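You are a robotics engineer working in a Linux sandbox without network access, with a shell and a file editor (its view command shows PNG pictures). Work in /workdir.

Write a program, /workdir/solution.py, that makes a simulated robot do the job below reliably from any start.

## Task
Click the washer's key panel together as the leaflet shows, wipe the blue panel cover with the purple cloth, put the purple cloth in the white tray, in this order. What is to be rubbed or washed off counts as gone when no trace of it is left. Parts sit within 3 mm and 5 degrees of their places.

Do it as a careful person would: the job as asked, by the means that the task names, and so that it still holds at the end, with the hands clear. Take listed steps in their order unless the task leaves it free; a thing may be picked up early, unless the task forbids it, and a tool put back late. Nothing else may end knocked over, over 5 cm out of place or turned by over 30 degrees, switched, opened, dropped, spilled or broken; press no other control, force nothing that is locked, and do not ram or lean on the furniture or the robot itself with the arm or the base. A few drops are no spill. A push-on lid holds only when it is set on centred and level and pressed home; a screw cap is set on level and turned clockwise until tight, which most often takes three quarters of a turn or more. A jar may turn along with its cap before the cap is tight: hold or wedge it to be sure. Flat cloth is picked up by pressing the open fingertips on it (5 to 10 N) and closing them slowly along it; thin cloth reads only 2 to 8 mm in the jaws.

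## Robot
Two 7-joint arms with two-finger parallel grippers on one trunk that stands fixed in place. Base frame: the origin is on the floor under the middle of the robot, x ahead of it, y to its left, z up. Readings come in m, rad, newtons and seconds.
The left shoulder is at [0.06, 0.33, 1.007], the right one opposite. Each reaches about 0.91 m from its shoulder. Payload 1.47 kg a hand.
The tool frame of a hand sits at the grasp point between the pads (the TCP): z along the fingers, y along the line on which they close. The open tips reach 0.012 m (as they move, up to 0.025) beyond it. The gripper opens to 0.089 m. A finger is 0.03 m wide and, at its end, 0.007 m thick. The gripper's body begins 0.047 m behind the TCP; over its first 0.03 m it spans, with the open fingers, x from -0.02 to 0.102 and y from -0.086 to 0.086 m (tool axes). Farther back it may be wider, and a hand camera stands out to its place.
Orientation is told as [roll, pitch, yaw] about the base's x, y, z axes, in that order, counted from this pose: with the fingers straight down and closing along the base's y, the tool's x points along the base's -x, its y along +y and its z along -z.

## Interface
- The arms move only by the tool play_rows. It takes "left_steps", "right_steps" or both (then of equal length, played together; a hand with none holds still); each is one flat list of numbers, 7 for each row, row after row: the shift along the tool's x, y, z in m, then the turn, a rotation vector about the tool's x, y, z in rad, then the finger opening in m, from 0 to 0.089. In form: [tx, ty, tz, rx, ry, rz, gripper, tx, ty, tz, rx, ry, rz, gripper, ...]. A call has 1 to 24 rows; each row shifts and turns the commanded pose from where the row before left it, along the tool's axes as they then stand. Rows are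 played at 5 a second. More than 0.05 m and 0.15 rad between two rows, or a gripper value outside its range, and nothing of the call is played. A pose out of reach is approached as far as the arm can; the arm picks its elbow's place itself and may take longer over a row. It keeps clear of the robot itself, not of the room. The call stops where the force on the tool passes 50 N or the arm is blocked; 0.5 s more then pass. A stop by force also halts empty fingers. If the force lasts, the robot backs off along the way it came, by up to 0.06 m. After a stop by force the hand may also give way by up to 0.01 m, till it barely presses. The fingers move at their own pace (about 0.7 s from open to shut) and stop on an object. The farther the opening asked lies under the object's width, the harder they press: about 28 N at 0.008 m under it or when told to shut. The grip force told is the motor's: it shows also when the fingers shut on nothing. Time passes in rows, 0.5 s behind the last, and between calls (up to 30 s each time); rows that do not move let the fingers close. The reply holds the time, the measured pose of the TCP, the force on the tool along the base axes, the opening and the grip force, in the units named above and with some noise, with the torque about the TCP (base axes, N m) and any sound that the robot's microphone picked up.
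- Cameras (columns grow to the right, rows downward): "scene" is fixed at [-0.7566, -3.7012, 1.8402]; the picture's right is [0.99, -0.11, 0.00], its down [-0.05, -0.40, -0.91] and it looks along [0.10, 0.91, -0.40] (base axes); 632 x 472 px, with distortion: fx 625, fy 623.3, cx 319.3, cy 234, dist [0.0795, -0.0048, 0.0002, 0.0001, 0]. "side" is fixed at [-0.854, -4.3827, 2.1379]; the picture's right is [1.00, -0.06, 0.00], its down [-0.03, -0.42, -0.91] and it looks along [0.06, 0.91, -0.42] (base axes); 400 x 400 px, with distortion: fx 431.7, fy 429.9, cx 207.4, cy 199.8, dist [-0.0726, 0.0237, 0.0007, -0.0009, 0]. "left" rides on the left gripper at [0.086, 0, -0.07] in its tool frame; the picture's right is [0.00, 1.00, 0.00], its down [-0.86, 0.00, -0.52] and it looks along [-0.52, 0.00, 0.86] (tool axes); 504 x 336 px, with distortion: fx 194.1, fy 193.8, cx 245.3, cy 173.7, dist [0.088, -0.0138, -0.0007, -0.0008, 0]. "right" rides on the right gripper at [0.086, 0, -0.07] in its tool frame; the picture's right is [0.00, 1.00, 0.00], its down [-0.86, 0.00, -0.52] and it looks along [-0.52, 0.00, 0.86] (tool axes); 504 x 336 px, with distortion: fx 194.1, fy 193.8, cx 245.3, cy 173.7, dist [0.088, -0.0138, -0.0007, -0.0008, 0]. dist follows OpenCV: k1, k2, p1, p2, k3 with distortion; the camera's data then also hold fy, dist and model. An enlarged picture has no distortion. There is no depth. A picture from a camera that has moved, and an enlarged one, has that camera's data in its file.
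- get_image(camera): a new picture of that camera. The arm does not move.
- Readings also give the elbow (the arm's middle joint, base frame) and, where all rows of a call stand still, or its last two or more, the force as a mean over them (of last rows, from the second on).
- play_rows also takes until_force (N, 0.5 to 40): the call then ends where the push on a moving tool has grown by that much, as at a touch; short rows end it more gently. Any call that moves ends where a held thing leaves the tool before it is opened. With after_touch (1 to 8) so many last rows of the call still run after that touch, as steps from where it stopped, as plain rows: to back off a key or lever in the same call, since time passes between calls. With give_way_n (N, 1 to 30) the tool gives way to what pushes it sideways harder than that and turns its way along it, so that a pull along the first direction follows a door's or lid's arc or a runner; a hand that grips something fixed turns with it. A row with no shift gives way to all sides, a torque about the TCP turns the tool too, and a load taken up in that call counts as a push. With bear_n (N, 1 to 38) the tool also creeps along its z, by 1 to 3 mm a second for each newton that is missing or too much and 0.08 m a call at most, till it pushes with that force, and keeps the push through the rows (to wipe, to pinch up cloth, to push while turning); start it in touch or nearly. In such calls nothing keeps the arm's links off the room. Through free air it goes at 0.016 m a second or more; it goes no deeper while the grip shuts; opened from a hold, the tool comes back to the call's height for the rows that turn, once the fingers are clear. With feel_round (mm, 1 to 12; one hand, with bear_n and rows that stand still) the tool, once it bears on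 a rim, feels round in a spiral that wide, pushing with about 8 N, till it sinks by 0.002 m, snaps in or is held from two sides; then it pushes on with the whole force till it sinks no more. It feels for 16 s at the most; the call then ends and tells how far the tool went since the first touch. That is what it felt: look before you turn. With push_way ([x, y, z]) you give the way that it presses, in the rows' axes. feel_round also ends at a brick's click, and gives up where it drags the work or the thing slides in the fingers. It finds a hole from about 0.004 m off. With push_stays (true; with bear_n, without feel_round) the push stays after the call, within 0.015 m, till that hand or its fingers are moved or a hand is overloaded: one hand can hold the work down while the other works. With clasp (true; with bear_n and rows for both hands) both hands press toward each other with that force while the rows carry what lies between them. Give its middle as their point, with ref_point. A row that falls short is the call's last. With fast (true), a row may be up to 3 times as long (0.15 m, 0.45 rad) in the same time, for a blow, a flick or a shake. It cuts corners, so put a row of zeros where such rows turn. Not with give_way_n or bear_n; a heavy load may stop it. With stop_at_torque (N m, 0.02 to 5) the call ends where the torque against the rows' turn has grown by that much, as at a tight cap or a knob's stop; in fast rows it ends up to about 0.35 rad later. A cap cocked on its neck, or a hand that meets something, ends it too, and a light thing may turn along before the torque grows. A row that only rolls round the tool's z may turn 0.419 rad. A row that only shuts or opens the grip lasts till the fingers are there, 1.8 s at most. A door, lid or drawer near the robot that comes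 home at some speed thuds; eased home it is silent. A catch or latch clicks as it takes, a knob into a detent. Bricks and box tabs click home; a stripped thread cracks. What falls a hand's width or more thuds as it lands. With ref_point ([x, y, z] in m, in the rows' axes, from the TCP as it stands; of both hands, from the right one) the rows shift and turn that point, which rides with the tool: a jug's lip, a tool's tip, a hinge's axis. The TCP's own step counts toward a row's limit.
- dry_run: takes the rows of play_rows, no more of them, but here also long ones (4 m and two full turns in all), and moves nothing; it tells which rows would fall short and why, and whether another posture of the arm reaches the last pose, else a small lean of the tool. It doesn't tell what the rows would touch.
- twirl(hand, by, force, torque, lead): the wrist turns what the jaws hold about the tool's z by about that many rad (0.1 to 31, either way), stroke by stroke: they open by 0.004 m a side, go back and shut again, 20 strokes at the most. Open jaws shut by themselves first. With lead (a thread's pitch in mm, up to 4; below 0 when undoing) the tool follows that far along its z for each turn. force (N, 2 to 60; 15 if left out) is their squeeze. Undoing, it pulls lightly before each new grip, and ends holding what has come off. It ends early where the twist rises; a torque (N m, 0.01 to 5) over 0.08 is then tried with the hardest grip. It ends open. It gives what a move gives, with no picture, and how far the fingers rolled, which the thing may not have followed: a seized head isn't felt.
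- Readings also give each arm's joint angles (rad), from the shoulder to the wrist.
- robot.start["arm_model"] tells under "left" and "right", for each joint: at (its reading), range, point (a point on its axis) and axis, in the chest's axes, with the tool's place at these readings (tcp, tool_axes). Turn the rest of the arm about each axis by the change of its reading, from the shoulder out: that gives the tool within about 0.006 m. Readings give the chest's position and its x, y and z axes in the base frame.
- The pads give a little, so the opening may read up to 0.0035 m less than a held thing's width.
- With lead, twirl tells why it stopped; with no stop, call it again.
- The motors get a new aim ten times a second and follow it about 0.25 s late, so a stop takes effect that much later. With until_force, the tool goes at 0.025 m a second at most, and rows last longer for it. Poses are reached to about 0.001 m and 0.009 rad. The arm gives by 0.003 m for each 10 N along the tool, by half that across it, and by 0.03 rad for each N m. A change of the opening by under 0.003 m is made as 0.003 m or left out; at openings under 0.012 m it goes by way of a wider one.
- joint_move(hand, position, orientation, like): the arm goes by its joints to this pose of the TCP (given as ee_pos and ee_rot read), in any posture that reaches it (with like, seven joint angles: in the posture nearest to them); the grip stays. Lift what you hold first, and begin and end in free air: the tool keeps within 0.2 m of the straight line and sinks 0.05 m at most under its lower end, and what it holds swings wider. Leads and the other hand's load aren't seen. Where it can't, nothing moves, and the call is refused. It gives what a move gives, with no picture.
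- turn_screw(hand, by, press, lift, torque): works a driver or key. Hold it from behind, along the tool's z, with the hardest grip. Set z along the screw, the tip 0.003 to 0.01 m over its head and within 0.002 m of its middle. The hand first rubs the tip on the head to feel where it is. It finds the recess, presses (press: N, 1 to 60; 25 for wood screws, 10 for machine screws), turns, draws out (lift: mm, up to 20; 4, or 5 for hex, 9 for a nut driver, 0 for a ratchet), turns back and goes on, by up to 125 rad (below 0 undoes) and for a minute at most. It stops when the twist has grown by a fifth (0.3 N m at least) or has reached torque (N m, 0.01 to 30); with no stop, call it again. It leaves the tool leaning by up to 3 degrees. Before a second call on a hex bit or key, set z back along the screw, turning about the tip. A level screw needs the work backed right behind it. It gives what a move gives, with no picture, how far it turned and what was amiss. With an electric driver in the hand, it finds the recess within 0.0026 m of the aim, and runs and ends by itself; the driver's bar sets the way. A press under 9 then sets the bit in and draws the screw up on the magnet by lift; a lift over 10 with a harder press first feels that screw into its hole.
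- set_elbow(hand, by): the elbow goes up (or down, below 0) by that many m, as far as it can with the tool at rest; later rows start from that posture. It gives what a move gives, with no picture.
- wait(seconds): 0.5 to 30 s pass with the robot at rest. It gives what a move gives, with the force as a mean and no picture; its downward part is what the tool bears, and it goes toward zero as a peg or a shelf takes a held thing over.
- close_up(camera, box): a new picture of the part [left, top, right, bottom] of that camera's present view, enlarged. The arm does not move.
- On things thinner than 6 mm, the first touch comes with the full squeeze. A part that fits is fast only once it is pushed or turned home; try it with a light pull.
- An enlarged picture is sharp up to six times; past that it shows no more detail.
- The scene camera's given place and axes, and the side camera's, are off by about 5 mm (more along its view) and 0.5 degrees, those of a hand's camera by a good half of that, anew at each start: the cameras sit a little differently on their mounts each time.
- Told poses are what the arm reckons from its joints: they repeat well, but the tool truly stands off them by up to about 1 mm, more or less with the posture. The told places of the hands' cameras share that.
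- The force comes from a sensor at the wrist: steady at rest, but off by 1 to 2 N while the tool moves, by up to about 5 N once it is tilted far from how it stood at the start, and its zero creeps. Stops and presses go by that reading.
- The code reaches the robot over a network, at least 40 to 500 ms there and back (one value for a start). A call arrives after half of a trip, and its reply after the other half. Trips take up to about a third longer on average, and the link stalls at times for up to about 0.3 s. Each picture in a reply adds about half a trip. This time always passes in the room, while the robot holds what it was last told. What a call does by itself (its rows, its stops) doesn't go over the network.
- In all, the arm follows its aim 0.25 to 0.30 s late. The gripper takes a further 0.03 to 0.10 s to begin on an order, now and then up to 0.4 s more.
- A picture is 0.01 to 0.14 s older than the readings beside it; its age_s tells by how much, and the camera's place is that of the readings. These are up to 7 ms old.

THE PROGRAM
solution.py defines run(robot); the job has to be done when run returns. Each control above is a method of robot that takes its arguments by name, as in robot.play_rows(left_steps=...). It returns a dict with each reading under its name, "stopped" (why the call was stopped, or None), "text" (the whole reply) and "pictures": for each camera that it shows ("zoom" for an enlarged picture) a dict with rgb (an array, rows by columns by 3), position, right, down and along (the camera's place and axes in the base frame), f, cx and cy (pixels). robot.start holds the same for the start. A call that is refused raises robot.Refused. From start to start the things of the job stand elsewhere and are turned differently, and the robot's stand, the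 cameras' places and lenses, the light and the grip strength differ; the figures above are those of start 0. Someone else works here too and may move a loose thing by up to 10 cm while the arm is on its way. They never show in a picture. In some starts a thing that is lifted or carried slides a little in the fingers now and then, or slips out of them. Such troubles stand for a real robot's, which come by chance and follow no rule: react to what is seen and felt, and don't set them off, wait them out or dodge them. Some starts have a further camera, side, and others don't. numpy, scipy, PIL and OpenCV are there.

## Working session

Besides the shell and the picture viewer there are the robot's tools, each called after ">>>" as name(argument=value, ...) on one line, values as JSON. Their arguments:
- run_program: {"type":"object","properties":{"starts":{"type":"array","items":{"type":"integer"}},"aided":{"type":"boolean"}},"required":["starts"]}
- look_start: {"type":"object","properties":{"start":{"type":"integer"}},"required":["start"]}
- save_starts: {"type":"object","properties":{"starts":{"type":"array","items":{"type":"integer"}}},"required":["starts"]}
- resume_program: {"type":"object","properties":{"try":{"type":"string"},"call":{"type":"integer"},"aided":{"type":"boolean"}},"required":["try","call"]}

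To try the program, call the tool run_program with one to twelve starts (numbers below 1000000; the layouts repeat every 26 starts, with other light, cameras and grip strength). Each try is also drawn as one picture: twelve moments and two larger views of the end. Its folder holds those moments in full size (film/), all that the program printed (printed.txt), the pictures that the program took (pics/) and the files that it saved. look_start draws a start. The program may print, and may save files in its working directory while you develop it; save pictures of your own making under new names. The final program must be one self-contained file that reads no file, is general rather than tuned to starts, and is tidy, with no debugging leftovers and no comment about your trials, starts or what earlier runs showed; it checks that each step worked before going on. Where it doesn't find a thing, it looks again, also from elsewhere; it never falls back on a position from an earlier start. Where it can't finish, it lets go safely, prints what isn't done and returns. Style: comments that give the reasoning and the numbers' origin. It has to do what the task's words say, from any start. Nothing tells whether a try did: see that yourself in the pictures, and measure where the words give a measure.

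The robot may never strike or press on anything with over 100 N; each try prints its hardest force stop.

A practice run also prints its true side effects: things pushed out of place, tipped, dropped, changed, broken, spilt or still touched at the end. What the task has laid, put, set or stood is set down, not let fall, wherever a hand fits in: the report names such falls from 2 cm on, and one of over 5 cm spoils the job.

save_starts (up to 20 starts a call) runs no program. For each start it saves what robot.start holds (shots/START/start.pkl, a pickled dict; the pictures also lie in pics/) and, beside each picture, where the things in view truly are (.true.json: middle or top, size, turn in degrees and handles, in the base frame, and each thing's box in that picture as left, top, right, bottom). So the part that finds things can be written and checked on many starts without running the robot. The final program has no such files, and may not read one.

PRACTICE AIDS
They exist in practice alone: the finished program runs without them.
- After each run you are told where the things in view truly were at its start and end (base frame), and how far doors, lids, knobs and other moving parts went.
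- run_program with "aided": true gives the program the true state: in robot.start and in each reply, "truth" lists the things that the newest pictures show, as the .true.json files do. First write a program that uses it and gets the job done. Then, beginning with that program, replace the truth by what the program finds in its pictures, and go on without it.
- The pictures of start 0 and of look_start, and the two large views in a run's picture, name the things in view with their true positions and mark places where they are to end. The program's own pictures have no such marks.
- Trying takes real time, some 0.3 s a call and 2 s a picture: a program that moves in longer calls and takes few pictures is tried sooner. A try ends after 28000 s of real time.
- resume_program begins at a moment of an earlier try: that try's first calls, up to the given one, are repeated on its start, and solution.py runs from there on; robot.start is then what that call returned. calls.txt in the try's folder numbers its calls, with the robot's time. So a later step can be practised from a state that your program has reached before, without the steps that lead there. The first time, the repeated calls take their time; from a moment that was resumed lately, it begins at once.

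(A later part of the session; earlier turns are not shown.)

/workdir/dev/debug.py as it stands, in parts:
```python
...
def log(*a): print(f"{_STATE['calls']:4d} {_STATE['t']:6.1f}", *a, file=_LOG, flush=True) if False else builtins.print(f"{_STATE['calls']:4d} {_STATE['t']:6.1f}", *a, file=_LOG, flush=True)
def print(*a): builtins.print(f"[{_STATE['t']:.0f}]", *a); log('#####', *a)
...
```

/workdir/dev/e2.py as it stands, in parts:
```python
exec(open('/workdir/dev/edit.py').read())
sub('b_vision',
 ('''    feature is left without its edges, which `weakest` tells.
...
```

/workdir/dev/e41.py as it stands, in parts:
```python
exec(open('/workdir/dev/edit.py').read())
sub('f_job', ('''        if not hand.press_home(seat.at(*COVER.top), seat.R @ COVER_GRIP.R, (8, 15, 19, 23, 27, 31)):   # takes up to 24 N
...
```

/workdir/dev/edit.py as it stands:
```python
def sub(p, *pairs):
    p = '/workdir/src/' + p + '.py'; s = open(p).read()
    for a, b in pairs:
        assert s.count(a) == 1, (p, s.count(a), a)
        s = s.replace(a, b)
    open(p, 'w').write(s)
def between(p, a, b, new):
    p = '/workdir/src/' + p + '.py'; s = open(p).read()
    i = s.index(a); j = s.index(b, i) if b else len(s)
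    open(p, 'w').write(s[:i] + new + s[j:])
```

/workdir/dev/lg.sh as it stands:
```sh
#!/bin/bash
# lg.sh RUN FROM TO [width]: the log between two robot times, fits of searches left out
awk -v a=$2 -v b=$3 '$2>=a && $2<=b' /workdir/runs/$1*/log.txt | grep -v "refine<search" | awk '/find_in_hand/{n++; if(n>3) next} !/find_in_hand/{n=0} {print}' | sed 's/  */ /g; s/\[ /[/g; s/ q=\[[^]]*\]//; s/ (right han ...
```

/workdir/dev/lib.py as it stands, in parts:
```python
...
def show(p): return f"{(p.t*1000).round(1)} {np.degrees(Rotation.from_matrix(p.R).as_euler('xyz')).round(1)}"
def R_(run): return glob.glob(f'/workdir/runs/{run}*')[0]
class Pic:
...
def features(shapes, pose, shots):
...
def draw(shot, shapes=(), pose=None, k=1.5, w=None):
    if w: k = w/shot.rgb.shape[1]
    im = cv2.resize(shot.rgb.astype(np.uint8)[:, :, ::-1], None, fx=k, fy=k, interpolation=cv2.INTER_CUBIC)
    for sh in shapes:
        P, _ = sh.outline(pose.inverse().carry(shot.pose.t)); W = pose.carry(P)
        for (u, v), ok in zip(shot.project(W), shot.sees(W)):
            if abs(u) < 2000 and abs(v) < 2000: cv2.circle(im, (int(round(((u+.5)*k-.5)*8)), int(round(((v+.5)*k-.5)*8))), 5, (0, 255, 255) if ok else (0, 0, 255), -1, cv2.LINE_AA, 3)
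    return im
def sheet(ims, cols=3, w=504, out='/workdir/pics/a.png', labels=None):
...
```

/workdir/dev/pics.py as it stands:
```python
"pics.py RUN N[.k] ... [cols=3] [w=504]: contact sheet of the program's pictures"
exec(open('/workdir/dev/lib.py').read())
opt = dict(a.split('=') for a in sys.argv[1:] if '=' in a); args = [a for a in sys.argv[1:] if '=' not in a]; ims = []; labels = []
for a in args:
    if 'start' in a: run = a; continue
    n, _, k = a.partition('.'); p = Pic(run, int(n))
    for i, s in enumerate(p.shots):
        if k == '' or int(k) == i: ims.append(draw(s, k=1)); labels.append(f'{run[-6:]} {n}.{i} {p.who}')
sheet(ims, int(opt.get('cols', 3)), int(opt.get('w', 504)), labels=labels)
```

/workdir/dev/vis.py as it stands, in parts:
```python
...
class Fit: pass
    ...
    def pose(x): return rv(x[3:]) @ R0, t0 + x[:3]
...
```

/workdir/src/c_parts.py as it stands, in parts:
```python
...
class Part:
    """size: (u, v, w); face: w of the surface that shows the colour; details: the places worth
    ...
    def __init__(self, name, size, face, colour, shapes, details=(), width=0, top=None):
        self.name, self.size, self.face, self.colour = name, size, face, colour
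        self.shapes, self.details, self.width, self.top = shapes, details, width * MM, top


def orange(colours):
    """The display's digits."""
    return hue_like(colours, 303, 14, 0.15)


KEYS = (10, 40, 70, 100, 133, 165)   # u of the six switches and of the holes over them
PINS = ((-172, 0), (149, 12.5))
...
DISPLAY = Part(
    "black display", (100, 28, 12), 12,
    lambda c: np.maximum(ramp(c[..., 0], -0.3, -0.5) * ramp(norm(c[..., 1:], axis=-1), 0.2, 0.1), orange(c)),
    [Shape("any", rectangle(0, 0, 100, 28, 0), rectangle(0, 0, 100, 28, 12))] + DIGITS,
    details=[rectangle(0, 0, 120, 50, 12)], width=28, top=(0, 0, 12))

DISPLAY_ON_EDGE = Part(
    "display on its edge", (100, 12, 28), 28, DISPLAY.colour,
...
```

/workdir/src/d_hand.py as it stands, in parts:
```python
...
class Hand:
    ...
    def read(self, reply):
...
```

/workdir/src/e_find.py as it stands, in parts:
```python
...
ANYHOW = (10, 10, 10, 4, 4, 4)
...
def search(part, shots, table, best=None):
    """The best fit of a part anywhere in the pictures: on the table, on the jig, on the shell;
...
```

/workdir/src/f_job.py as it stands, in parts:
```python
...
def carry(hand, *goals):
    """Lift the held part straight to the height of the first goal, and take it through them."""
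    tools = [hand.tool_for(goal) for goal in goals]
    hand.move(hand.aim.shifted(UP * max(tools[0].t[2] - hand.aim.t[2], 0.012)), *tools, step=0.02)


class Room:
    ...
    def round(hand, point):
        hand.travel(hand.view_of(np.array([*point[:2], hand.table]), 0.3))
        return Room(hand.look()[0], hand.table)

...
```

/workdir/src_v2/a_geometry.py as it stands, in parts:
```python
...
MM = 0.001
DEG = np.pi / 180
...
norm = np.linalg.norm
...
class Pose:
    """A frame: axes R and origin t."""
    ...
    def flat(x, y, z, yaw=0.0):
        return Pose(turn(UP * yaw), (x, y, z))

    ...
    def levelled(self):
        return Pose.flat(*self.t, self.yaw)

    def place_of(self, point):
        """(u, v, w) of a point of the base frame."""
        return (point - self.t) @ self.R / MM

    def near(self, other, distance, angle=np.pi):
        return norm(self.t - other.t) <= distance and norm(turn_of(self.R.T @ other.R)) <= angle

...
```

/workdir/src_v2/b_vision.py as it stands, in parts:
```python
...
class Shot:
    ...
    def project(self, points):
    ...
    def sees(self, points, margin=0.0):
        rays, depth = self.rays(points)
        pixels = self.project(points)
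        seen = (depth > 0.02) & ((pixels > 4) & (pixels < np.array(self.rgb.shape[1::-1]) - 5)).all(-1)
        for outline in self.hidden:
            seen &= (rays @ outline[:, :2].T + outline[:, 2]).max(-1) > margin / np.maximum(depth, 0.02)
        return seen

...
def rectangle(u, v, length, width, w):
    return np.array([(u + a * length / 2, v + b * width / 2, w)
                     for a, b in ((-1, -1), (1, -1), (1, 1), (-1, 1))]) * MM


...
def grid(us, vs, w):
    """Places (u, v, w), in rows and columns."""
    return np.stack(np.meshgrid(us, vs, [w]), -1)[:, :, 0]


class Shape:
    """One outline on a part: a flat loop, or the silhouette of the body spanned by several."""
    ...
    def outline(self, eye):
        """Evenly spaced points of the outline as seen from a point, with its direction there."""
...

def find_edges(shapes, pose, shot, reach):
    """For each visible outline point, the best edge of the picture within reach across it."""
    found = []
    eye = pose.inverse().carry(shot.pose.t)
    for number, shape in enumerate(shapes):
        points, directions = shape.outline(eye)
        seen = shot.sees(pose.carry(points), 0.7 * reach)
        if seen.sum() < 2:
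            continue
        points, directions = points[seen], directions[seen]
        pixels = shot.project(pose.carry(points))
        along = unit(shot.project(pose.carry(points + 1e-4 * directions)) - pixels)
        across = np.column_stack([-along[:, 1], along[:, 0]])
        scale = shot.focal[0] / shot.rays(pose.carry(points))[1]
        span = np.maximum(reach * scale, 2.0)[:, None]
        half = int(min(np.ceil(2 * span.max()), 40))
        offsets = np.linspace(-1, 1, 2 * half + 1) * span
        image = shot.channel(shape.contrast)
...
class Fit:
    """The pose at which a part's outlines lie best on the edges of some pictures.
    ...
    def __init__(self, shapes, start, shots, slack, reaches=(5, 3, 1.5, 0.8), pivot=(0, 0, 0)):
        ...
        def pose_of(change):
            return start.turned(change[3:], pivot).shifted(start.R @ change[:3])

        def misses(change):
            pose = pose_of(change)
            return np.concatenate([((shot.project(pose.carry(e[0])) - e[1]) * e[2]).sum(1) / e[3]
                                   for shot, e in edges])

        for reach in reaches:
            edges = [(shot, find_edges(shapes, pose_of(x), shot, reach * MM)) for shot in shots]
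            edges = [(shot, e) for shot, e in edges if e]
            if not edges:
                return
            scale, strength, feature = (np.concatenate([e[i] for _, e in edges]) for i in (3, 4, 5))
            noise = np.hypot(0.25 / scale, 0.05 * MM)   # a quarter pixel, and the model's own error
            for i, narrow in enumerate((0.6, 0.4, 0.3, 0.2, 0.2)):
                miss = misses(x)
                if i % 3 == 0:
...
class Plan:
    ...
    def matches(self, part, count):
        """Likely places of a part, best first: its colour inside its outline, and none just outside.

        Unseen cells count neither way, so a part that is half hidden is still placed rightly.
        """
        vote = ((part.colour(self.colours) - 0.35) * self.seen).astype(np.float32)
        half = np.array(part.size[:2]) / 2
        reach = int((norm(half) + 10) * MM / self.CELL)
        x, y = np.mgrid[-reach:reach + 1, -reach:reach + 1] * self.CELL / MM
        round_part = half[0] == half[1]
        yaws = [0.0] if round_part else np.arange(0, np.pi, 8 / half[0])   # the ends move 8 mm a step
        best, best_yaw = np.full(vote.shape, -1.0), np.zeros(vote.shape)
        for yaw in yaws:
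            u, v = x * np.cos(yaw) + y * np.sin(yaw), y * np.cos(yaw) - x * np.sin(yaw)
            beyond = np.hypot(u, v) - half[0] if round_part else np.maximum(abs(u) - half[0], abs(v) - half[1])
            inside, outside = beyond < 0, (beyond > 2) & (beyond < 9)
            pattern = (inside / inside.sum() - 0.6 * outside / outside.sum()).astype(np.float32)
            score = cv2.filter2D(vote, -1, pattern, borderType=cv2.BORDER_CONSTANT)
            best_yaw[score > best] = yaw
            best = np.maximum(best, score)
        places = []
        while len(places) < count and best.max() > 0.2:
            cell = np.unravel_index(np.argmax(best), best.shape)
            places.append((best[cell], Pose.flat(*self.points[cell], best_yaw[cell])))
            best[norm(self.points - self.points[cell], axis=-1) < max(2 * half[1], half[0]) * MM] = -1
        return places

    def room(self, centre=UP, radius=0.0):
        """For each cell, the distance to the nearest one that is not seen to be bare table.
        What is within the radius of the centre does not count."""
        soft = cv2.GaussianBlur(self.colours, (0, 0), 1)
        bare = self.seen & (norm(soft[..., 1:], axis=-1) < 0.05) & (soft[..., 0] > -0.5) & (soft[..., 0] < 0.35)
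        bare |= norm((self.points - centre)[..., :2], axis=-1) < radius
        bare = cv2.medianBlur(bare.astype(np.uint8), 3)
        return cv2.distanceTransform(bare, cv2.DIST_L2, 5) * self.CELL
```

```bash
cd /workdir; for s in 66 68 69 70 71 72 73; do echo == $s; dev/lg.sh 042_start$s 150 800 190 | grep "fit display refine<find\|####\|fit other refine<find" | awk '/####/{if(last)print last; last=""; print; next} {last=$0}' | cut -c1-135 | sed 's/moved.*share/share/' | grep -v "cap\|cover" | head -24; done
```

```text
== 66
 111 156.0 ##### STAGED DROP displayR 14 [668.2 -144.7 800.6] [179.8 -9.9 89.9]
 112 157.8 ##### the black display slipped out of the fingers
 151 221.1 fit display refine<find [667.8 -149.9 740.1] [0.1 -0.2 -91.5] share 0.81 lost 0 n 1399
 166 247.9 ##### the black display had to be slid clear first
 182 263.3 fit display refine<find [638.5 -148.7 740.5] [0.1 -0.3 -91.5] share 0.77 lost 0 n 1336
 184 267.5 ##### the fingers met something on the way to the black display
 194 277.6 fit display refine<find [638.6 -149. 740.8] [0.1 -0.5 -91.5] share 0.78 lost 0 n 1359
 209 304.8 ##### the black display had to be slid clear first
 225 319.7 fit display refine<find [666.2 -147.8 740.1] [0.1 -0.2 -91.5] share 0.80 lost 0 n 1385
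 240 346.6 ##### the black display had to be slid clear first
 256 362.2 fit display refine<find [635.7 -145.1 740.4] [-0. -0.3 -91.4] share 0.76 lost 0 n 1317
 258 366.1 ##### the fingers met something on the way to the black display
 268 376.2 fit display refine<find [635.9 -145. 739.9] [-0.1 -0.1 -91.5] share 0.78 lost 0 n 1349
 283 403.1 ##### the black display had to be slid clear first
 299 418.6 fit display refine<find [664.1 -145.7 739.6] [-0.1 0. -91.4] share 0.80 lost 0 n 1386
 304 428.1 ##### the black display slipped out of the fingers
 328 470.2 fit display refine<find [695.7 -40. 740.1] [-0. -0. -92.5] share 0.82 lost 0 n 1419
 333 478.5 ##### the jaws did not close on the black display
 343 487.6 fit display refine<find [696.4 -41.9 740.2] [0.1 -0. -96.5] share 0.31 lost 6 n 542
 358 515.4 ##### the black display had to be slid clear first
 374 530.5 fit display refine<find [669.7 -42.4 741.2] [0.3 -0.5 -90.1] share 0.77 lost 0 n 1332
 379 540.3 ##### the black display slipped out of the fingers
 395 553.7 fit display refine<find [746.1 143.9 770.8] [-35.7 -0.7 -90.1] share 0.80 lost 0 n 139
 408 582.2 ##### the display lay beside its header and had to be slid on
== 68
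 87 152.1 fit display refine<find [769.4 -269.2 740.8] [0.7 -0.1 -71.5] share 0.83 lost 0 n 1466
 95 169.3 ##### STAGED DROP displayR 6 [696.5 -273.5 799.1] [-179.8 -10.1 -83.7]
 96 171.2 ##### the black display slipped out of the fingers
 114 195.7 fit display refine<find [684. -271.4 740.9] [0.5 -0. -67.6] share 0.81 lost 0 n 1402
 118 206.5 ##### the fingers met something on the way to the black display
 127 219.8 fit display refine<find [684.1 -271.7 741.2] [0.2 -0.2 -67.6] share 0.81 lost 0 n 1404
 143 255.6 ##### the black display had to be slid clear first
 178 311.4 fit display refine<find [660.8 41.7 739.8] [-0. -0.2 -90.3] share 0.78 lost 0 n 1353
 184 322.4 ##### STAGED DROP display 4 [673.3 55.4 819.2] [-179.7 -20.2 -90.5]
 185 324.4 ##### the black display slipped out of the fingers
 239 395.8 fit display refine<find [761.6 155.1 762.4] [-0.1 -0.1 -90.3] share 0.79 lost 0 n 1364
 239 395.8 ##### Done: the display on its header
== 69
 87 181.7 fit display refine<find [754.6 -232.1 742.1] [0.7 -0.1 -103.8] share 0.59 lost 0 n 1042
 95 200.7 ##### STAGED DROP displayR 8 [669.8 -208.6 800.7] [180. -10. 90.]
 96 202.7 ##### the black display slipped out of the fingers
 113 224.6 fit display refine<find [676.3 -214.5 750.6] [0.4 -0.4 -102.4] share 0.38 lost 2 n 667
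 116 235.0 ##### the fingers met something on the way to the black display
 125 246.8 fit display refine<find [676. -214.5 749.2] [0.3 -0.5 -102.6] share 0.40 lost 2 n 704
 141 283.4 ##### the black display had to be slid clear first
 150 293.0 fit display refine<find [672. -213.7 741.9] [0.8 -0.1 -106.5] share 0.59 lost 0 n 1031
 153 302.3 ##### the fingers met something on the way to the black display
 163 316.2 fit display refine<find [671.8 -213.7 741.7] [0.6 -0. -106.6] share 0.59 lost 0 n 1043
 180 353.4 ##### the black display had to be slid clear first
 200 399.5 fit display refine<find [636.9 -288.6 742.2] [0.3 -0.1 -104.5] share 0.61 lost 0 n 1049
 203 409.0 ##### the fingers met something on the way to the black display
 212 421.7 fit display refine<find [636.8 -288.3 742.4] [0.2 -0.1 -104.5] share 0.60 lost 0 n 1045
 228 457.1 ##### the black display had to be slid clear first
 243 475.0 fit display refine<find [607. -280.8 741.9] [0.2 -0.1 -104.4] share 0.61 lost 0 n 1053
 246 484.0 ##### the fingers met something on the way to the black display
 255 496.6 fit display refine<find [606.9 -280.7 741.5] [0.3 -0.2 -104.4] share 0.63 lost 0 n 1095
 271 531.9 ##### the black display had to be slid clear first
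 286 549.3 fit display refine<find [634.9 -288.7 742.1] [0.2 0.1 -104.2] share 0.60 lost 0 n 1046
 289 558.8 ##### the fingers met something on the way to the black display
 298 571.6 fit display refine<find [635. -288.8 742. ] [-0.2 -0.1 -104.2] share 0.58 lost 0 n 1002
 314 607.0 ##### the black display had to be slid clear first
 329 625.0 fit display refine<find [605.3 -280.6 741.2] [0.3 -0.1 -103.4] share 0.69 lost 0 n 1194
== 70
 90 154.0 fit display refine<find [749.1 -275.4 741.6] [0.7 -0. -59.7] share 0.86 lost 0 n 1514
 98 173.1 ##### STAGED DROP displayR 12 [670.5 -152.6 799.1] [-179.9 -9.9 89.6]
 99 174.8 ##### the black display slipped out of the fingers
 138 230.3 fit display refine<find [666.4 -155.7 740.6] [0. -0.4 -89.8] share 0.79 lost 0 n 1366
 153 259.5 ##### the black display had to be slid clear first
 169 276.4 fit display refine<find [636.4 -154.9 740.1] [-0. -0.2 -89. ] share 0.80 lost 0 n 1386
 171 280.6 ##### the fingers met something on the way to the black display
 181 291.6 fit display refine<find [636.6 -155. 740.6] [-0. -0.3 -88.8] share 0.76 lost 0 n 1312
 196 320.6 ##### the black display had to be slid clear first
 212 337.2 fit display refine<find [664.2 -153.6 739.8] [-0.1 -0.1 -87.7] share 0.81 lost 0 n 1406
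 218 349.4 ##### STAGED DROP display 12 [715.3 9.2 819.1] [-179.9 -20. -89. ]
 219 351.3 ##### the black display slipped out of the fingers
 245 436.1 fit display refine<find [718.5 126.1 780.9] [10.6 0.1 -90.1] share 0.25 lost 9 n 446
 245 436.1 ##### the black display is not to be found within the left hand's reach
 259 499.2 ##### the black display is not to be found within the right hand's reach
 270 557.7 ##### the black display is not to be found within the left hand's reach
 286 585.5 fit other refine<find [662.2 5.9 725.8] [-0.2 0. 103.2] share 0.55 lost 0 n 277
 293 599.9 ##### the jaws did not close on the display on its edge
 312 680.2 fit display refine<find [709. 110.5 806.4] [11.5 0.3 -90. ] share 0.22 lost 9 n 381
 312 680.2 ##### the black display is not to be found within the right hand's reach
 324 759.1 ##### the black display is not to be found within the left hand's reach
== 71
 85 159.2 ##### Done: the board on its pins
 98 178.7 fit display refine<find [749.4 -246.2 741.6] [0.5 0.1 -122.7] share 0.88 lost 0 n 1550
 105 194.5 ##### the jaws did not close on the black display
 123 220.3 fit display refine<find [788.6 -279.9 742. ] [0.4 0. -124. ] share 0.86 lost 0 n 1493
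 131 240.0 ##### STAGED DROP displayR 14 [668.9 -175.7 801.1] [-179.8 -10. 90.1]
 132 242.2 ##### the black display slipped out of the fingers
 142 257.2 fit display refine<find [792.1 -282.4 735.5] [-0.8 -0.7 -124.2] share 0.00 lost 10 n 5
 153 318.2 ##### the black display is not to be found within the right hand's reach
 164 381.8 ##### the black display is not to be found within the left hand's reach
 218 484.7 fit display refine<find [686.2 38.1 740.4] [0.5 0.2 90.3] share 0.73 lost 0 n 1266
 233 514.6 ##### the black display had to be slid clear first
 253 543.0 fit display refine<find [656.3 41.8 742. ] [0.6 -0.1 90.4] share 0.83 lost 0 n 1431
 261 565.1 ##### the right arm cannot reach that far
 276 594.1 fit display refine<find [656.8 41.8 741.6] [0.6 0.1 90.6] share 0.84 lost 0 n 1453
 283 610.7 ##### the black display slipped out of the fingers
 312 656.7 fit display refine<find [649.6 41.4 741. ] [-0.1 -0.3 76.1] share 0.67 lost 0 n 1168
 318 671.8 ##### STAGED DROP display 9 [681.5 73.3 819.8] [-179.8 -19.7 28.7]
 319 673.9 ##### the black display slipped out of the fingers
 376 762.0 fit display refine<find [759.5 153. 763.4] [0.1 -0.1 -89.8] share 0.73 lost 0 n 1259
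 376 762.0 ##### Done: the display on its header
== 72
 89 153.6 fit display refine<find [736. -306.9 741.1] [0.4 -0. -56.6] share 0.86 lost 0 n 1512
 97 174.2 ##### STAGED DROP displayR 17 [670.8 -109.3 800.2] [180. -10. 90.4]
 98 176.2 ##### the black display slipped out of the fingers
 135 231.9 fit display refine<find [669.9 -112.6 740.4] [-0.1 -0.1 -100. ] share 0.72 lost 0 n 1253
 137 236.6 ##### the fingers met something on the way to the black display
 147 248.0 fit display refine<find [670.1 -112.4 740.4] [-0.1 -0.1 -100. ] share 0.74 lost 0 n 1286
 162 278.6 ##### the black display had to be slid clear first
 178 296.3 fit display refine<find [640. -107.1 740.8] [0. -0.3 -100.1] share 0.75 lost 0 n 1306
 180 301.1 ##### the fingers met something on the way to the black display
 190 312.6 fit display refine<find [640.7 -107. 740.4] [-0.1 -0.1 -99.5] share 0.75 lost 0 n 1296
 205 342.9 ##### the black display had to be slid clear first
 221 360.4 fit display refine<find [669. -112.4 740.5] [-0. -0.1 -99.5] share 0.74 lost 0 n 1278
 227 371.9 ##### STAGED DROP display 7 [693. -40.8 820.3] [179.8 -19.9 -97. ]
 228 373.6 ##### the black display slipped out of the fingers
 252 420.4 fit display refine<find [691. -40.9 741. ] [0.2 -0.3 -91.6] share 0.75 lost 0 n 1301
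 257 430.0 ##### the jaws did not close on the black display
 267 440.6 fit display refine<find [692.7 -42.6 740.6] [-0. -0.1 -89.9] share 0.40 lost 4 n 688
 282 471.4 ##### the black display had to be slid clear first
 336 543.7 fit display refine<find [760.4 155.7 763.2] [-0.1 -0.1 -89.4] share 0.75 lost 0 n 1302
 336 543.7 ##### Done: the display on its header
== 73
 111 170.6 ##### STAGED DROP displayR 18 [669.4 -14. 801.7] [179.8 -10.3 90.2]
 112 172.6 ##### the black display slipped out of the fingers
 143 231.8 fit display refine<find [666.6 -17.5 740.5] [0. -0. -91.7] share 0.83 lost 0 n 1434
 149 243.0 ##### STAGED DROP display 4 [675.6 -0.5 818.9] [-179.7 -20.1 -91.7]
 150 244.9 ##### the black display slipped out of the fingers
 166 271.6 fit display refine<find [688. 2.2 740.5] [0. -0.2 -103.3] share 0.84 lost 0 n 1456
 168 276.2 ##### the fingers met something on the way to the black display
 178 286.4 fit display refine<find [688. 2.1 740.9] [0.1 -0.2 -103.3] share 0.83 lost 0 n 1444
 193 316.3 ##### the black display had to be slid clear first
 246 386.7 fit display refine<find [758.7 154.3 763.2] [0.1 -0.1 -89.3] share 0.83 lost 0 n 1433
 246 386.7 ##### Done: the display on its header
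```

```bash
cd /workdir; dev/lg.sh 042_start70 350 600 120 | grep PIC | tr '\n' ';' | cut -c1-900; echo; python dev/pics.py 042_start70 53.0 54.0 55.0 64.0 042_start69 26.1 39.0 cols=3 w=504
```

```text
 223 355.2 PIC 54 left measure_header<fit_display [(332, 504)]; 226 357.4 PIC 55 left find<see_display [(332, 504)]; 229 359.5 PIC 56 left find<see_display [(332, 504)]; 231 370.8 PIC 57 left survey<leads []; 233 383.2 PIC 58 left survey<leads []; 235 398.1 PIC 59 left survey<leads []; 237 410.6 PIC 60 left survey<leads []; 239 421.1 PIC 61 left survey<leads []; 242 434.1 PIC 62 left find<see_display [(332, 504)]; 245 436.1 PIC 63 left find<see_display [(332, 504)]; 249 455.5 PIC 64 right round<hand_over_display []; 251 458.1 PIC 65 right survey<leads []; 253 468.2 PIC 66 right survey<leads []; 255 479.7 PIC 67 right survey<leads []; 257 489.9 PIC 68 right survey<leads []; 259 499.2 PIC 69 right survey<leads []; 262 513.2 PIC 70 left survey<leads []; 264 523.3 PIC 71 left survey<leads []; 266 534.3 PIC 72 left survey<leads []; 268 545.2 PIC 73 left survey<leads []; 270 557.7 PIC 74 left 
```

View /workdir/pics/a.png

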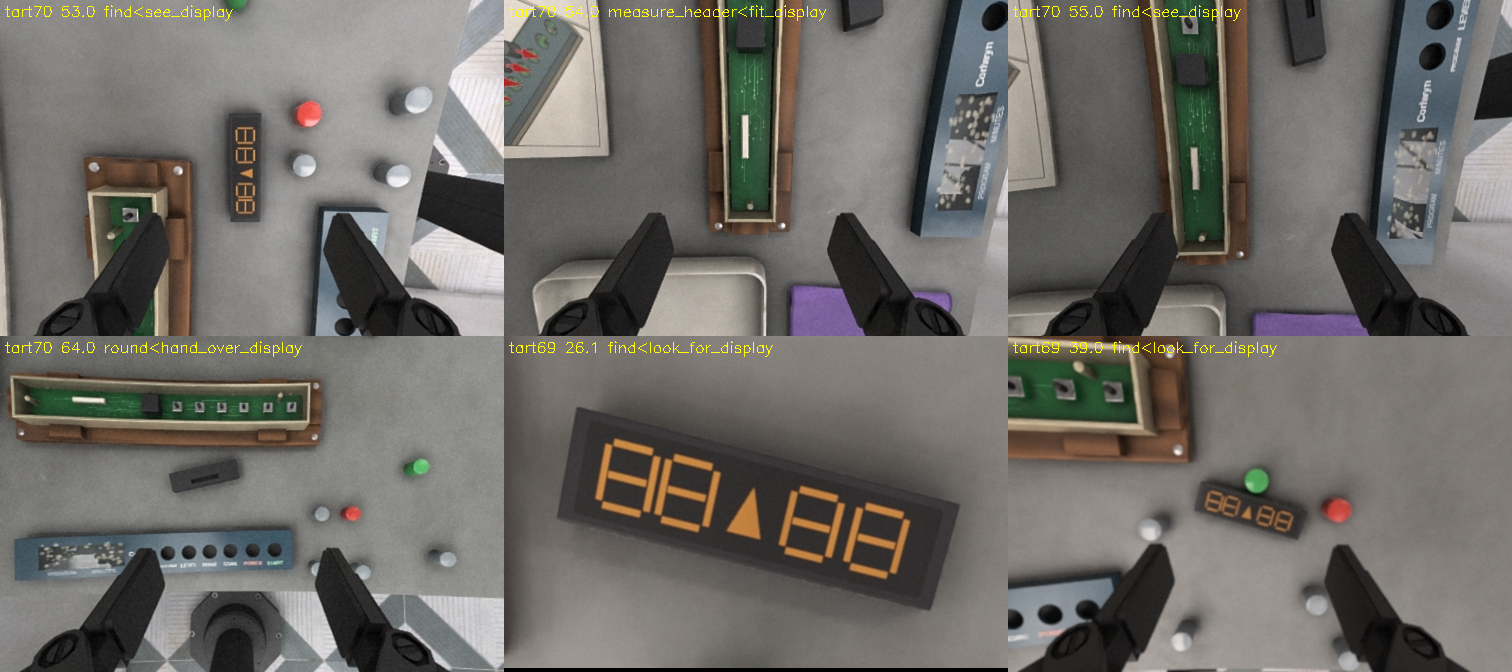

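```bash
cd /workdir; grep MOUNT runs/042_start69/log.txt | cut -c1-200; cat > dev/t32.py <<'EOF'
exec(open('/workdir/dev/lib.py').read())
a, b = Pic('042_start69', 25), Pic('042_start69', 26)
st = Pose.flat(0.7546, -0.2321, 0.742, -103.8*DEG)
ims = []
for shots in (b.shots + a.shots, b.shots, a.shots, b.shots[1:], a.shots[1:], b.shots[:1]):
    f = Fit(DISPLAY.shapes, st, shots, ANYHOW, (3, 1.5, 0.8))
    print(show(f.pose), round(f.share, 2), f.count, features(DISPLAY.shapes, f.pose, shots))
    if len(shots) == 4:
        ims += [draw(s, DISPLAY.shapes, f.pose, w=750) for s in shots[1::2]]
print(a.table)
sheet(ims, 2, 750)
EOF
python dev/t32.py
```

```text
  20   31.6 MOUNT [-0.7  0.6  6.7] [-0.1 -0.1 -0.1] cover [562.8 101.7 739.7] [ -0.2  -0.1 -84.1] miss 1.34 5
  39   73.2 MOUNT [1.5 1.3 1.8] [0.1 0.2 0.2] cover [563.2 101.  740.9] [ -0.1  -0.1 -85. ] miss 1.4 5
[ 754.9 -232.5  740.6] [   1.4   -0.1 -103.8] 0.64 846 {0: (420, 0.76, 0.09), 3: (105, 0.79, -0.19), 6: (99, 0.58, 0.47), 9: (99, 0.62, 0.44), 12: (99, 0.53, 0.48), 15: (99, 0.58, 0.47), 18: (99, 0.54, 0.49), 21: (99, 0.58, 0.41), 24: (99, 0.57, 0.47), 27: (99, 0.54, 0.6)}
[ 754.8 -232.5  740.7] [   1.4   -0.1 -103.8] 0.71 624 {0: (280, 0.73, 0.06), 3: (70, 0.81, -0.12), 6: (66, 0.65, 0.18), 9: (66, 0.71, 0.12), 12: (66, 0.64, 0.14), 15: (66, 0.73, 0.09), 18: (66, 0.64, 0.26), 21: (66, 0.71, 0.18), 24: (66, 0.7, 0.16), 27: (66, 0.7, 0.07)}
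[ 756.5 -233.4  737.6] [   5.9    0.5 -103.5] 0.55 241 {0: (140, 0.96, -0.02), 3: (35, 0.6, -0.78), 6: (33, 0.39, 1.6), 9: (33, 0.27, 1.7), 12: (33, 0.36, 2.6), 15: (33, 0.39, 2.35), 18: (33, 0.3, 2.5), 21: (33, 0.24, 2.27), 24: (33, 0.3, 2.06), 27: (33, 0.36, 1.76)}
[ 754.8 -232.5  740.7] [   1.3   -0.2 -103.8] 1.0 438 {0: (140, 1.0, 0.04), 3: (35, 1.0, -0.07), 6: (33, 1.0, 0.09), 9: (33, 1.0, 0.01), 12: (33, 1.0, 0.1), 15: (33, 1.0, 0.01), 18: (33, 1.0, 0.08), 21: (33, 1.0, 0.04), 24: (33, 0.97, 0.08), 27: (33, 1.0, 0.02)}
[ 754.6 -232.1  742. ] [   0.     0.  -103.8] 0.0 0 {}
[ 755.2 -232.2  740.7] [  -1.2   -1.5 -103.9] 0.51 222 {0: (140, 0.5, 0.17), 3: (35, 0.66, -0.4), 6: (33, 0.52, 0.41), 9: (33, 0.48, 0.54), 12: (33, 0.52, 0.4), 15: (33, 0.48, 0.18), 18: (33, 0.52, 0.48), 21: (33, 0.48, 0.33), 24: (33, 0.52, 0.45), 27: (33, 0.48, 0.24)}
0.7409153954324931Traceback (most recent call last):
  File "/workdir/dev/t32.py", line 11, in <module>
    sheet(ims, 2, 750)
    ~~~~~^^^^^^^^^^^^^
  File "<string>", line 36, in sheet
    return _nx.concatenate(arrs, 0, dtype=dtype, casting=casting)
           ~~~~~~~~~~~~~~~^^^^^^^^^^^^^^^^^^^^^^^^^^^^^^^^^^^^^^^
ValueError: need at least one array to concatenate
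```

View /workdir/pics/a.png

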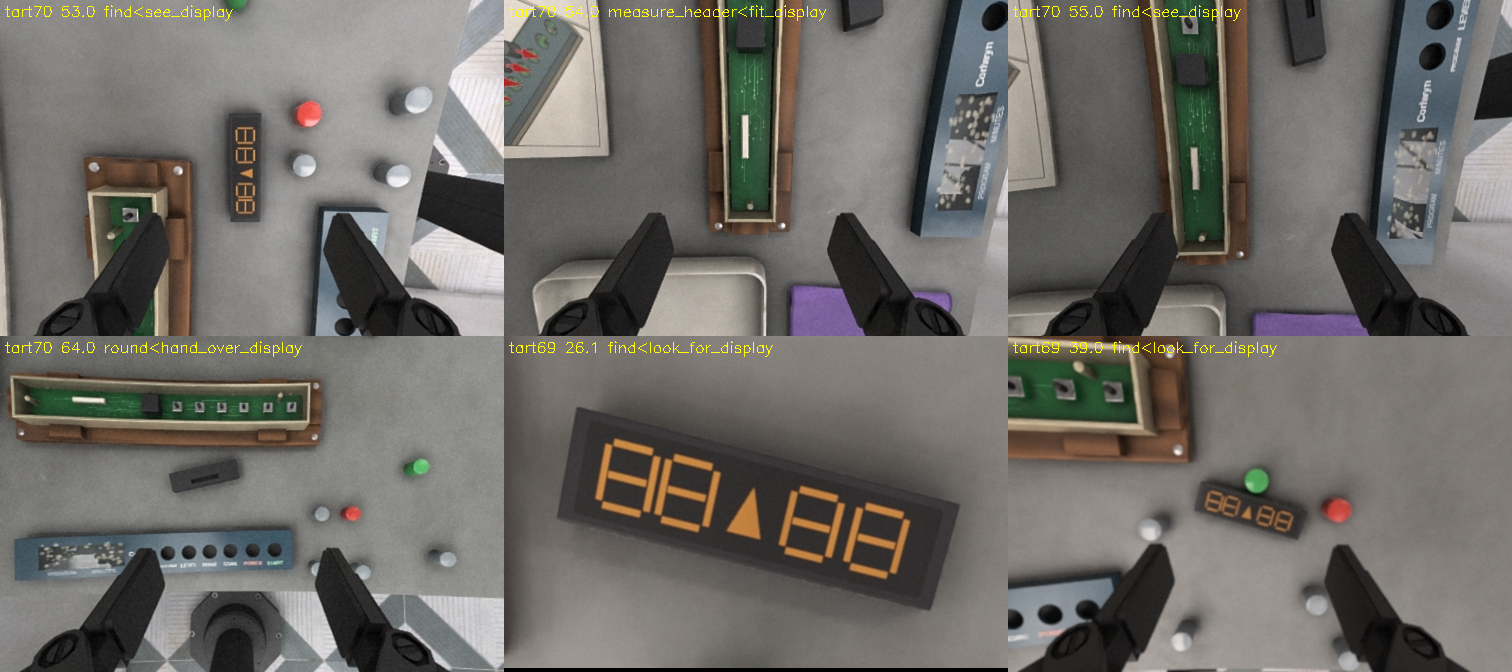

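```bash
cd /workdir; cat > dev/e42.py <<'EOF'
exec(open('/workdir/dev/edit.py').read())
sub('b_vision', ('''def find_edges(shapes, pose, shot, reach):
    """For each visible outline point, the best edge of the picture within reach across it."""
''', '''def find_edges(shapes, pose, shot, reach, others=()):
    """For each visible outline point, the best edge of the picture within reach across it.
    What an enlarged picture from the same place shows is left to that: blur shifts fine edges."""
    sharper = [other for other in others if other.focal[0] > shot.focal[0] and other.pose.near(shot.pose, 5 * MM)]
'''), ('''        seen = shot.sees(pose.carry(points), 0.7 * reach)
''', '''        seen = shot.sees(pose.carry(points), 0.7 * reach)
        for other in sharper:
            seen &= ~other.sees(pose.carry(points))
'''), ('find_edges(shapes, pose_of(x), shot, reach * MM))', 'find_edges(shapes, pose_of(x), shot, reach * MM, shots))'),
('''        round_part = half[0] == half[1]
        yaws = [0.0] if round_part else np.arange(0, np.pi, 8 / half[0])   # the ends move 8 mm a step
''', '''        yaws = [0.0] if part.round else np.arange(0, np.pi, 8 / half[0])   # the ends move 8 mm a step
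'''), ('''            u, v = x * np.cos(yaw) + y * np.sin(yaw), y * np.cos(yaw) - x * np.sin(yaw)
            beyond = np.hypot(u, v) - half[0] if round_part else np.maximum(abs(u) - half[0], abs(v) - half[1])
''', '''            beyond = part.beyond(x * np.cos(yaw) + y * np.sin(yaw), y * np.cos(yaw) - x * np.sin(yaw))
'''))
between('b_vision', '    def room(self', '', '''    def room(self, part=None, pose=None):
        """For each cell, the distance to the nearest one that is not seen to be bare table.
        The part that is to be taken does not count, nor 8 mm round it for its sides and shadow."""
        soft = cv2.GaussianBlur(self.colours, (0, 0), 1)
        bare = self.seen & (norm(soft[..., 1:], axis=-1) < 0.05) & (soft[..., 0] > -0.5) & (soft[..., 0] < 0.35)
        if part:
            u, v, _ = np.moveaxis(pose.levelled().place_of(self.points), -1, 0)
            bare |= part.beyond(u, v) < 8
        bare = cv2.medianBlur(bare.astype(np.uint8), 3)
        return cv2.distanceTransform(bare, cv2.DIST_L2, 5) * self.CELL
''')
sub('c_parts', ('''self.width, self.top = shapes, details, width * MM, top
''', '''self.width, self.top = shapes, details, width * MM, top
        self.round = size[0] == size[1]

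    def beyond(self, u, v):
        """How far places lie outside its outline."""
        if self.round:
            return np.hypot(u, v) - self.size[0] / 2
        return np.maximum(abs(u) - self.size[0] / 2, abs(v) - self.size[1] / 2)
'''), ('''DISPLAY_ON_EDGE = Part(''', '''# The two other ways in which the display may come to rest after a fall.
DISPLAY_UPSIDE_DOWN = Part(
    "upturned display", DISPLAY.size, 12, DISPLAY.colour,
    [DISPLAY.shapes[0], Shape("dark", rectangle(0, 5, 41, 7, 12))],   # its socket
    DISPLAY.details, width=28, top=DISPLAY.top)
DISPLAY_ON_EDGE = Part('''))
EOF
python dev/e42.py; cat > dev/t33.py <<'EOF'
exec(open('/workdir/dev/lib.py').read())
import re
for l in open(R_('042_start70') + '/log.txt'):
    if 'PIC' in l and 'find<look' in l: print(l.strip()[:70], end='; ')
EOF
python dev/t33.py; echo; cat dev/ev.sh; grep "PIC" runs/042_start71/log.txt | sed -n 33,62p | cut -c1-60 | tr '\n' ';'
```

```text
86  150.0 PIC 26 right find<look_for_display [(332, 504)]; 90  154.0 PIC 27 right find<look_for_display [(332, 504)]; 105  184.2 PIC 29 right find<look_for_display [(332, 504)]; 109  188.1 PIC 30 right find<look_for_display [(332, 504)]; 115  201.0 PIC 32 right find<look_for_display [(332, 504)]; 119  204.9 PIC 33 right find<look_for_display [(332, 504)]; 123  210.9 PIC 34 right find<look_for_display [(332, 504)]; 127  214.9 PIC 35 right find<look_for_display [(332, 504)]; 276  575.8 PIC 76 right find<look_for_display [(332, 504)]; 279  578.3 PIC 77 right find<look_for_display [(332, 504)]; 282  581.6 PIC 78 right find<look_for_display [(332, 504)]; 286  585.5 PIC 79 right find<look_for_display [(332, 504)]; 309  678.0 PIC 86 right find<look_for_display [(332, 504)]; 312  680.2 PIC 87 right find<look_for_display [(332, 504)]; 330  778.8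 PIC 94 right find<look_for_display [(332, 504)]; 333  781.2 PIC 95 right find<look_for_display [(332, 504)]; 336  784.8 PIC 96 right find<look_for_display [(332, 504)]; 340  788.7 PIC 97 right find<look_for_display [(332, 504)]; 363  866.6 PIC 104 right find<look_for_display [(332, 504)]; 366  868.7 PIC 105 right find<look_for_display [(332, 504)]; 384  947.0 PIC 112 right find<look_for_display [(332, 504)]; 387  949.1 PIC 113 right find<look_for_display [(332, 504)]; 390  952.0 PIC 114 right find<look_for_display [(332, 504)]; 394  955.9 PIC 115 right find<look_for_display [(332, 504)]; 428 1098.7 PIC 128 right find<look_for_display [(332, 504)]; 431 1101.2 PIC 129 right find<look_for_display [(332, 504)]; 434 1104.3 PIC 130 right find<look_for_display [(332, 504)]; 438 1108.2 PIC 131 right find<look_for_display [(332, 504)]; 461 1189.4 PIC 139 left find<look_for_display [(332, 504)]; 464 1191.5 PIC 140 left find<look_for_display [(332, 504)]; 469 1211.5 PIC 142 left find<look_for_display [(332, 504)]; 472 1213.5 PIC 143 left find<look_for_display [(332, 504)]; 481 1256.5 PIC 147 left find<look_for_display [(332, 504)]; 484 1258.6 PIC 148 left find<look_for_display [(332, 504)]; 491 1278.5 PIC 150 right find<look_for_display [(332, 504)]; 494 1280.6 PIC 151 right find<look_for_display [(332, 504)]; 497 1283.5 PIC 152 right find<look_for_display [(332, 504)]; 501 1287.4 PIC 153 right find<look_for_display [(332, 504)]; 535 1427.8 PIC 166 right find<look_for_display [(332, 504)]; 538 1429.8 PIC 167 right find<look_for_display [(332, 504)]; 541 1433.1 PIC 168 right find<look_for_display [(332, 504)]; 545 1437.1 PIC 169 right find<look_for_display [(332, 504)]; 
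#!/bin/bash
cd /workdir; export OMP_NUM_THREADS=1 OPENBLAS_NUM_THREADS=1
python dev/findset.py 0 "$@" > /tmp/a0 & python dev/findset.py 1 "$@" > /tmp/a1; wait
cat /tmp/a0 /tmp/a1 | awk '{k=$1" "$2; n[k]++; if($3=="ok") g[k]++; t[k]+=$NF} END {for (k in n) printf "%s: %d/%d ok, %.1f s each\n", k, g[k], n[k], t[k]/n[k]}' | sort
cat /tmp/a0 /tmp/a1 | grep BAD | sort | head -${SHOW:-25}
 119  215.5 PIC 33 right find<look_for_display [(332, 504)]; 123  220.3 PIC 34 right find<look_for_display [(332, 504)]; 135  248.7 PIC 35 right round<hand_over_display []; 138  252.5 PIC 36 right find<look_for_display [(332, 504)]; 142  257.2 PIC 37 right find<look_for_display [(332, 504)]; 145  267.7 PIC 38 right survey<leads []; 147  280.1 PIC 39 right survey<leads []; 149  293.3 PIC 40 right survey<leads []; 151  304.6 PIC 41 right survey<leads []; 153  318.2 PIC 42 right survey<leads []; 156  337.1 PIC 43 left survey<leads []; 158  347.7 PIC 44 left survey<leads []; 160  357.4 PIC 45 left survey<leads []; 162  368.6 PIC 46 left survey<leads []; 164  381.8 PIC 47 left survey<leads []; 168  396.8 PIC 48 right find<look_for_display [(332, 504)]; 171  399.6 PIC 49 right find<look_for_display [(332, 504)]; 174  403.3 PIC 50 right find<look_for_display [(332, 504)]; 177  406.1 PIC 51 right find<look_for_display [(332, 504)]; 180  409.8 PIC 52 right find<look_for_display [(332, 504)]; 183  412.5 PIC 53 right find<look_for_display [(332, 504)]; 196  446.1 PIC 54 right lay_on_back<hand_over_display [(332; 206  470.0 PIC 55 left measure_header<fit_display [(332, 50; 209  473.3 PIC 56 left find<see_display [(332, 504)]; 212  476.0 PIC 57 left find<see_display [(332, 504)]; 215  481.9 PIC 58 left find<see_display [(332, 504)]; 218  484.7 PIC 59 left find<see_display [(332, 504)]; 220  487.9 PIC 60 left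 round<slide_clear []; 238  524.2 PIC 61 right round<hand_over_display []; 241  527.4 PIC 62 right find<look_for_display [(332, 504)];
```

```bash
cd /workdir; cat > dev/t33.py <<'EOF'
exec(open('/workdir/dev/lib.py').read())
a, b = Pic('042_start70', 76), Pic('042_start70', 77)
shots = b.shots + a.shots
f = search(DISPLAY_UPSIDE_DOWN, shots, a.table)
print(show(f.pose), round(f.share, 2), f.count, f.lost, features(DISPLAY_UPSIDE_DOWN.shapes, f.pose, shots[1::2]))
ims = [draw(s, DISPLAY_UPSIDE_DOWN.shapes, f.pose, w=750) for s in shots[1::2]]
g = grid(np.arange(-60, 60, 0.16), np.arange(25, -25, -0.16), 12)
px = b.shots[1].project(f.pose.carry(g*MM)).astype(np.float32)
im = cv2.remap(b.shots[1].rgb, px[..., 0], px[..., 1], cv2.INTER_CUBIC)
print('across', im[:, 330:420].mean((1, 2))[70:240:4].round(), g[70:240:4, 0, 1].round(1))
print('along', im[118:132].mean((0, 2))[200:550:8].round(), g[0, 200:550:8, 0].round(1))
ims.append(np.clip(im*2.5, 0, 255).astype(np.uint8)[:, :, ::-1].copy())
sheet(ims, 2, 750)
EOF
python dev/t33.py
```

```text
[670.    7.5 741.3] [  0.    0.  103.2] 0.91 420 0 {0: (268, 1.0, 0.02), 3: (192, 0.79, 0.06)}
across [59. 60. 60. 60. 60. 62. 61. 61. 60. 35. 38. 40. 41. 43. 45. 46. 46. 46. 44. 63. 61. 60. 60. 60. 60. 61. 59. 60. 60. 60. 60. 60. 61. 60. 60. 61. 61. 61. 61. 61. 61. 61. 61.] [ 13.8  13.2  12.5  11.9  11.2  10.6  10.    9.3   8.7   8.    7.4   6.8   6.1   5.5   4.8   4.2   3.6   2.9   2.3   1.6   1.    0.4  -0.3  -0.9  -1.6  -2.2  -2.8  -3.5  -4.1  -4.8  -5.4  -6.   -6.7  -7.3  -8.   -8.6
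  -9.2  -9.9 -10.5 -11.2 -11.8 -12.4 -13.1]
along [57. 57. 57. 57. 58. 58. 55. 34. 37. 39. 42. 42. 42. 43. 45. 44. 45. 43. 44. 44. 44. 43. 44. 45. 44. 47. 44. 44. 43. 45. 46. 45. 43. 44. 42. 41. 31. 28. 43. 66. 66. 68. 68. 68.] [-28.  -26.7 -25.4 -24.2 -22.9 -21.6 -20.3 -19.  -17.8 -16.5 -15.2 -13.9 -12.6 -11.4 -10.1  -8.8  -7.5  -6.2  -5.   -3.7  -2.4  -1.1   0.2   1.4   2.7   4.    5.3   6.6   7.8   9.1  10.4  11.7  13.   14.2  15.5  16.8
  18.1  19.4  20.6  21.9  23.2  24.5  25.8  27. ]
```

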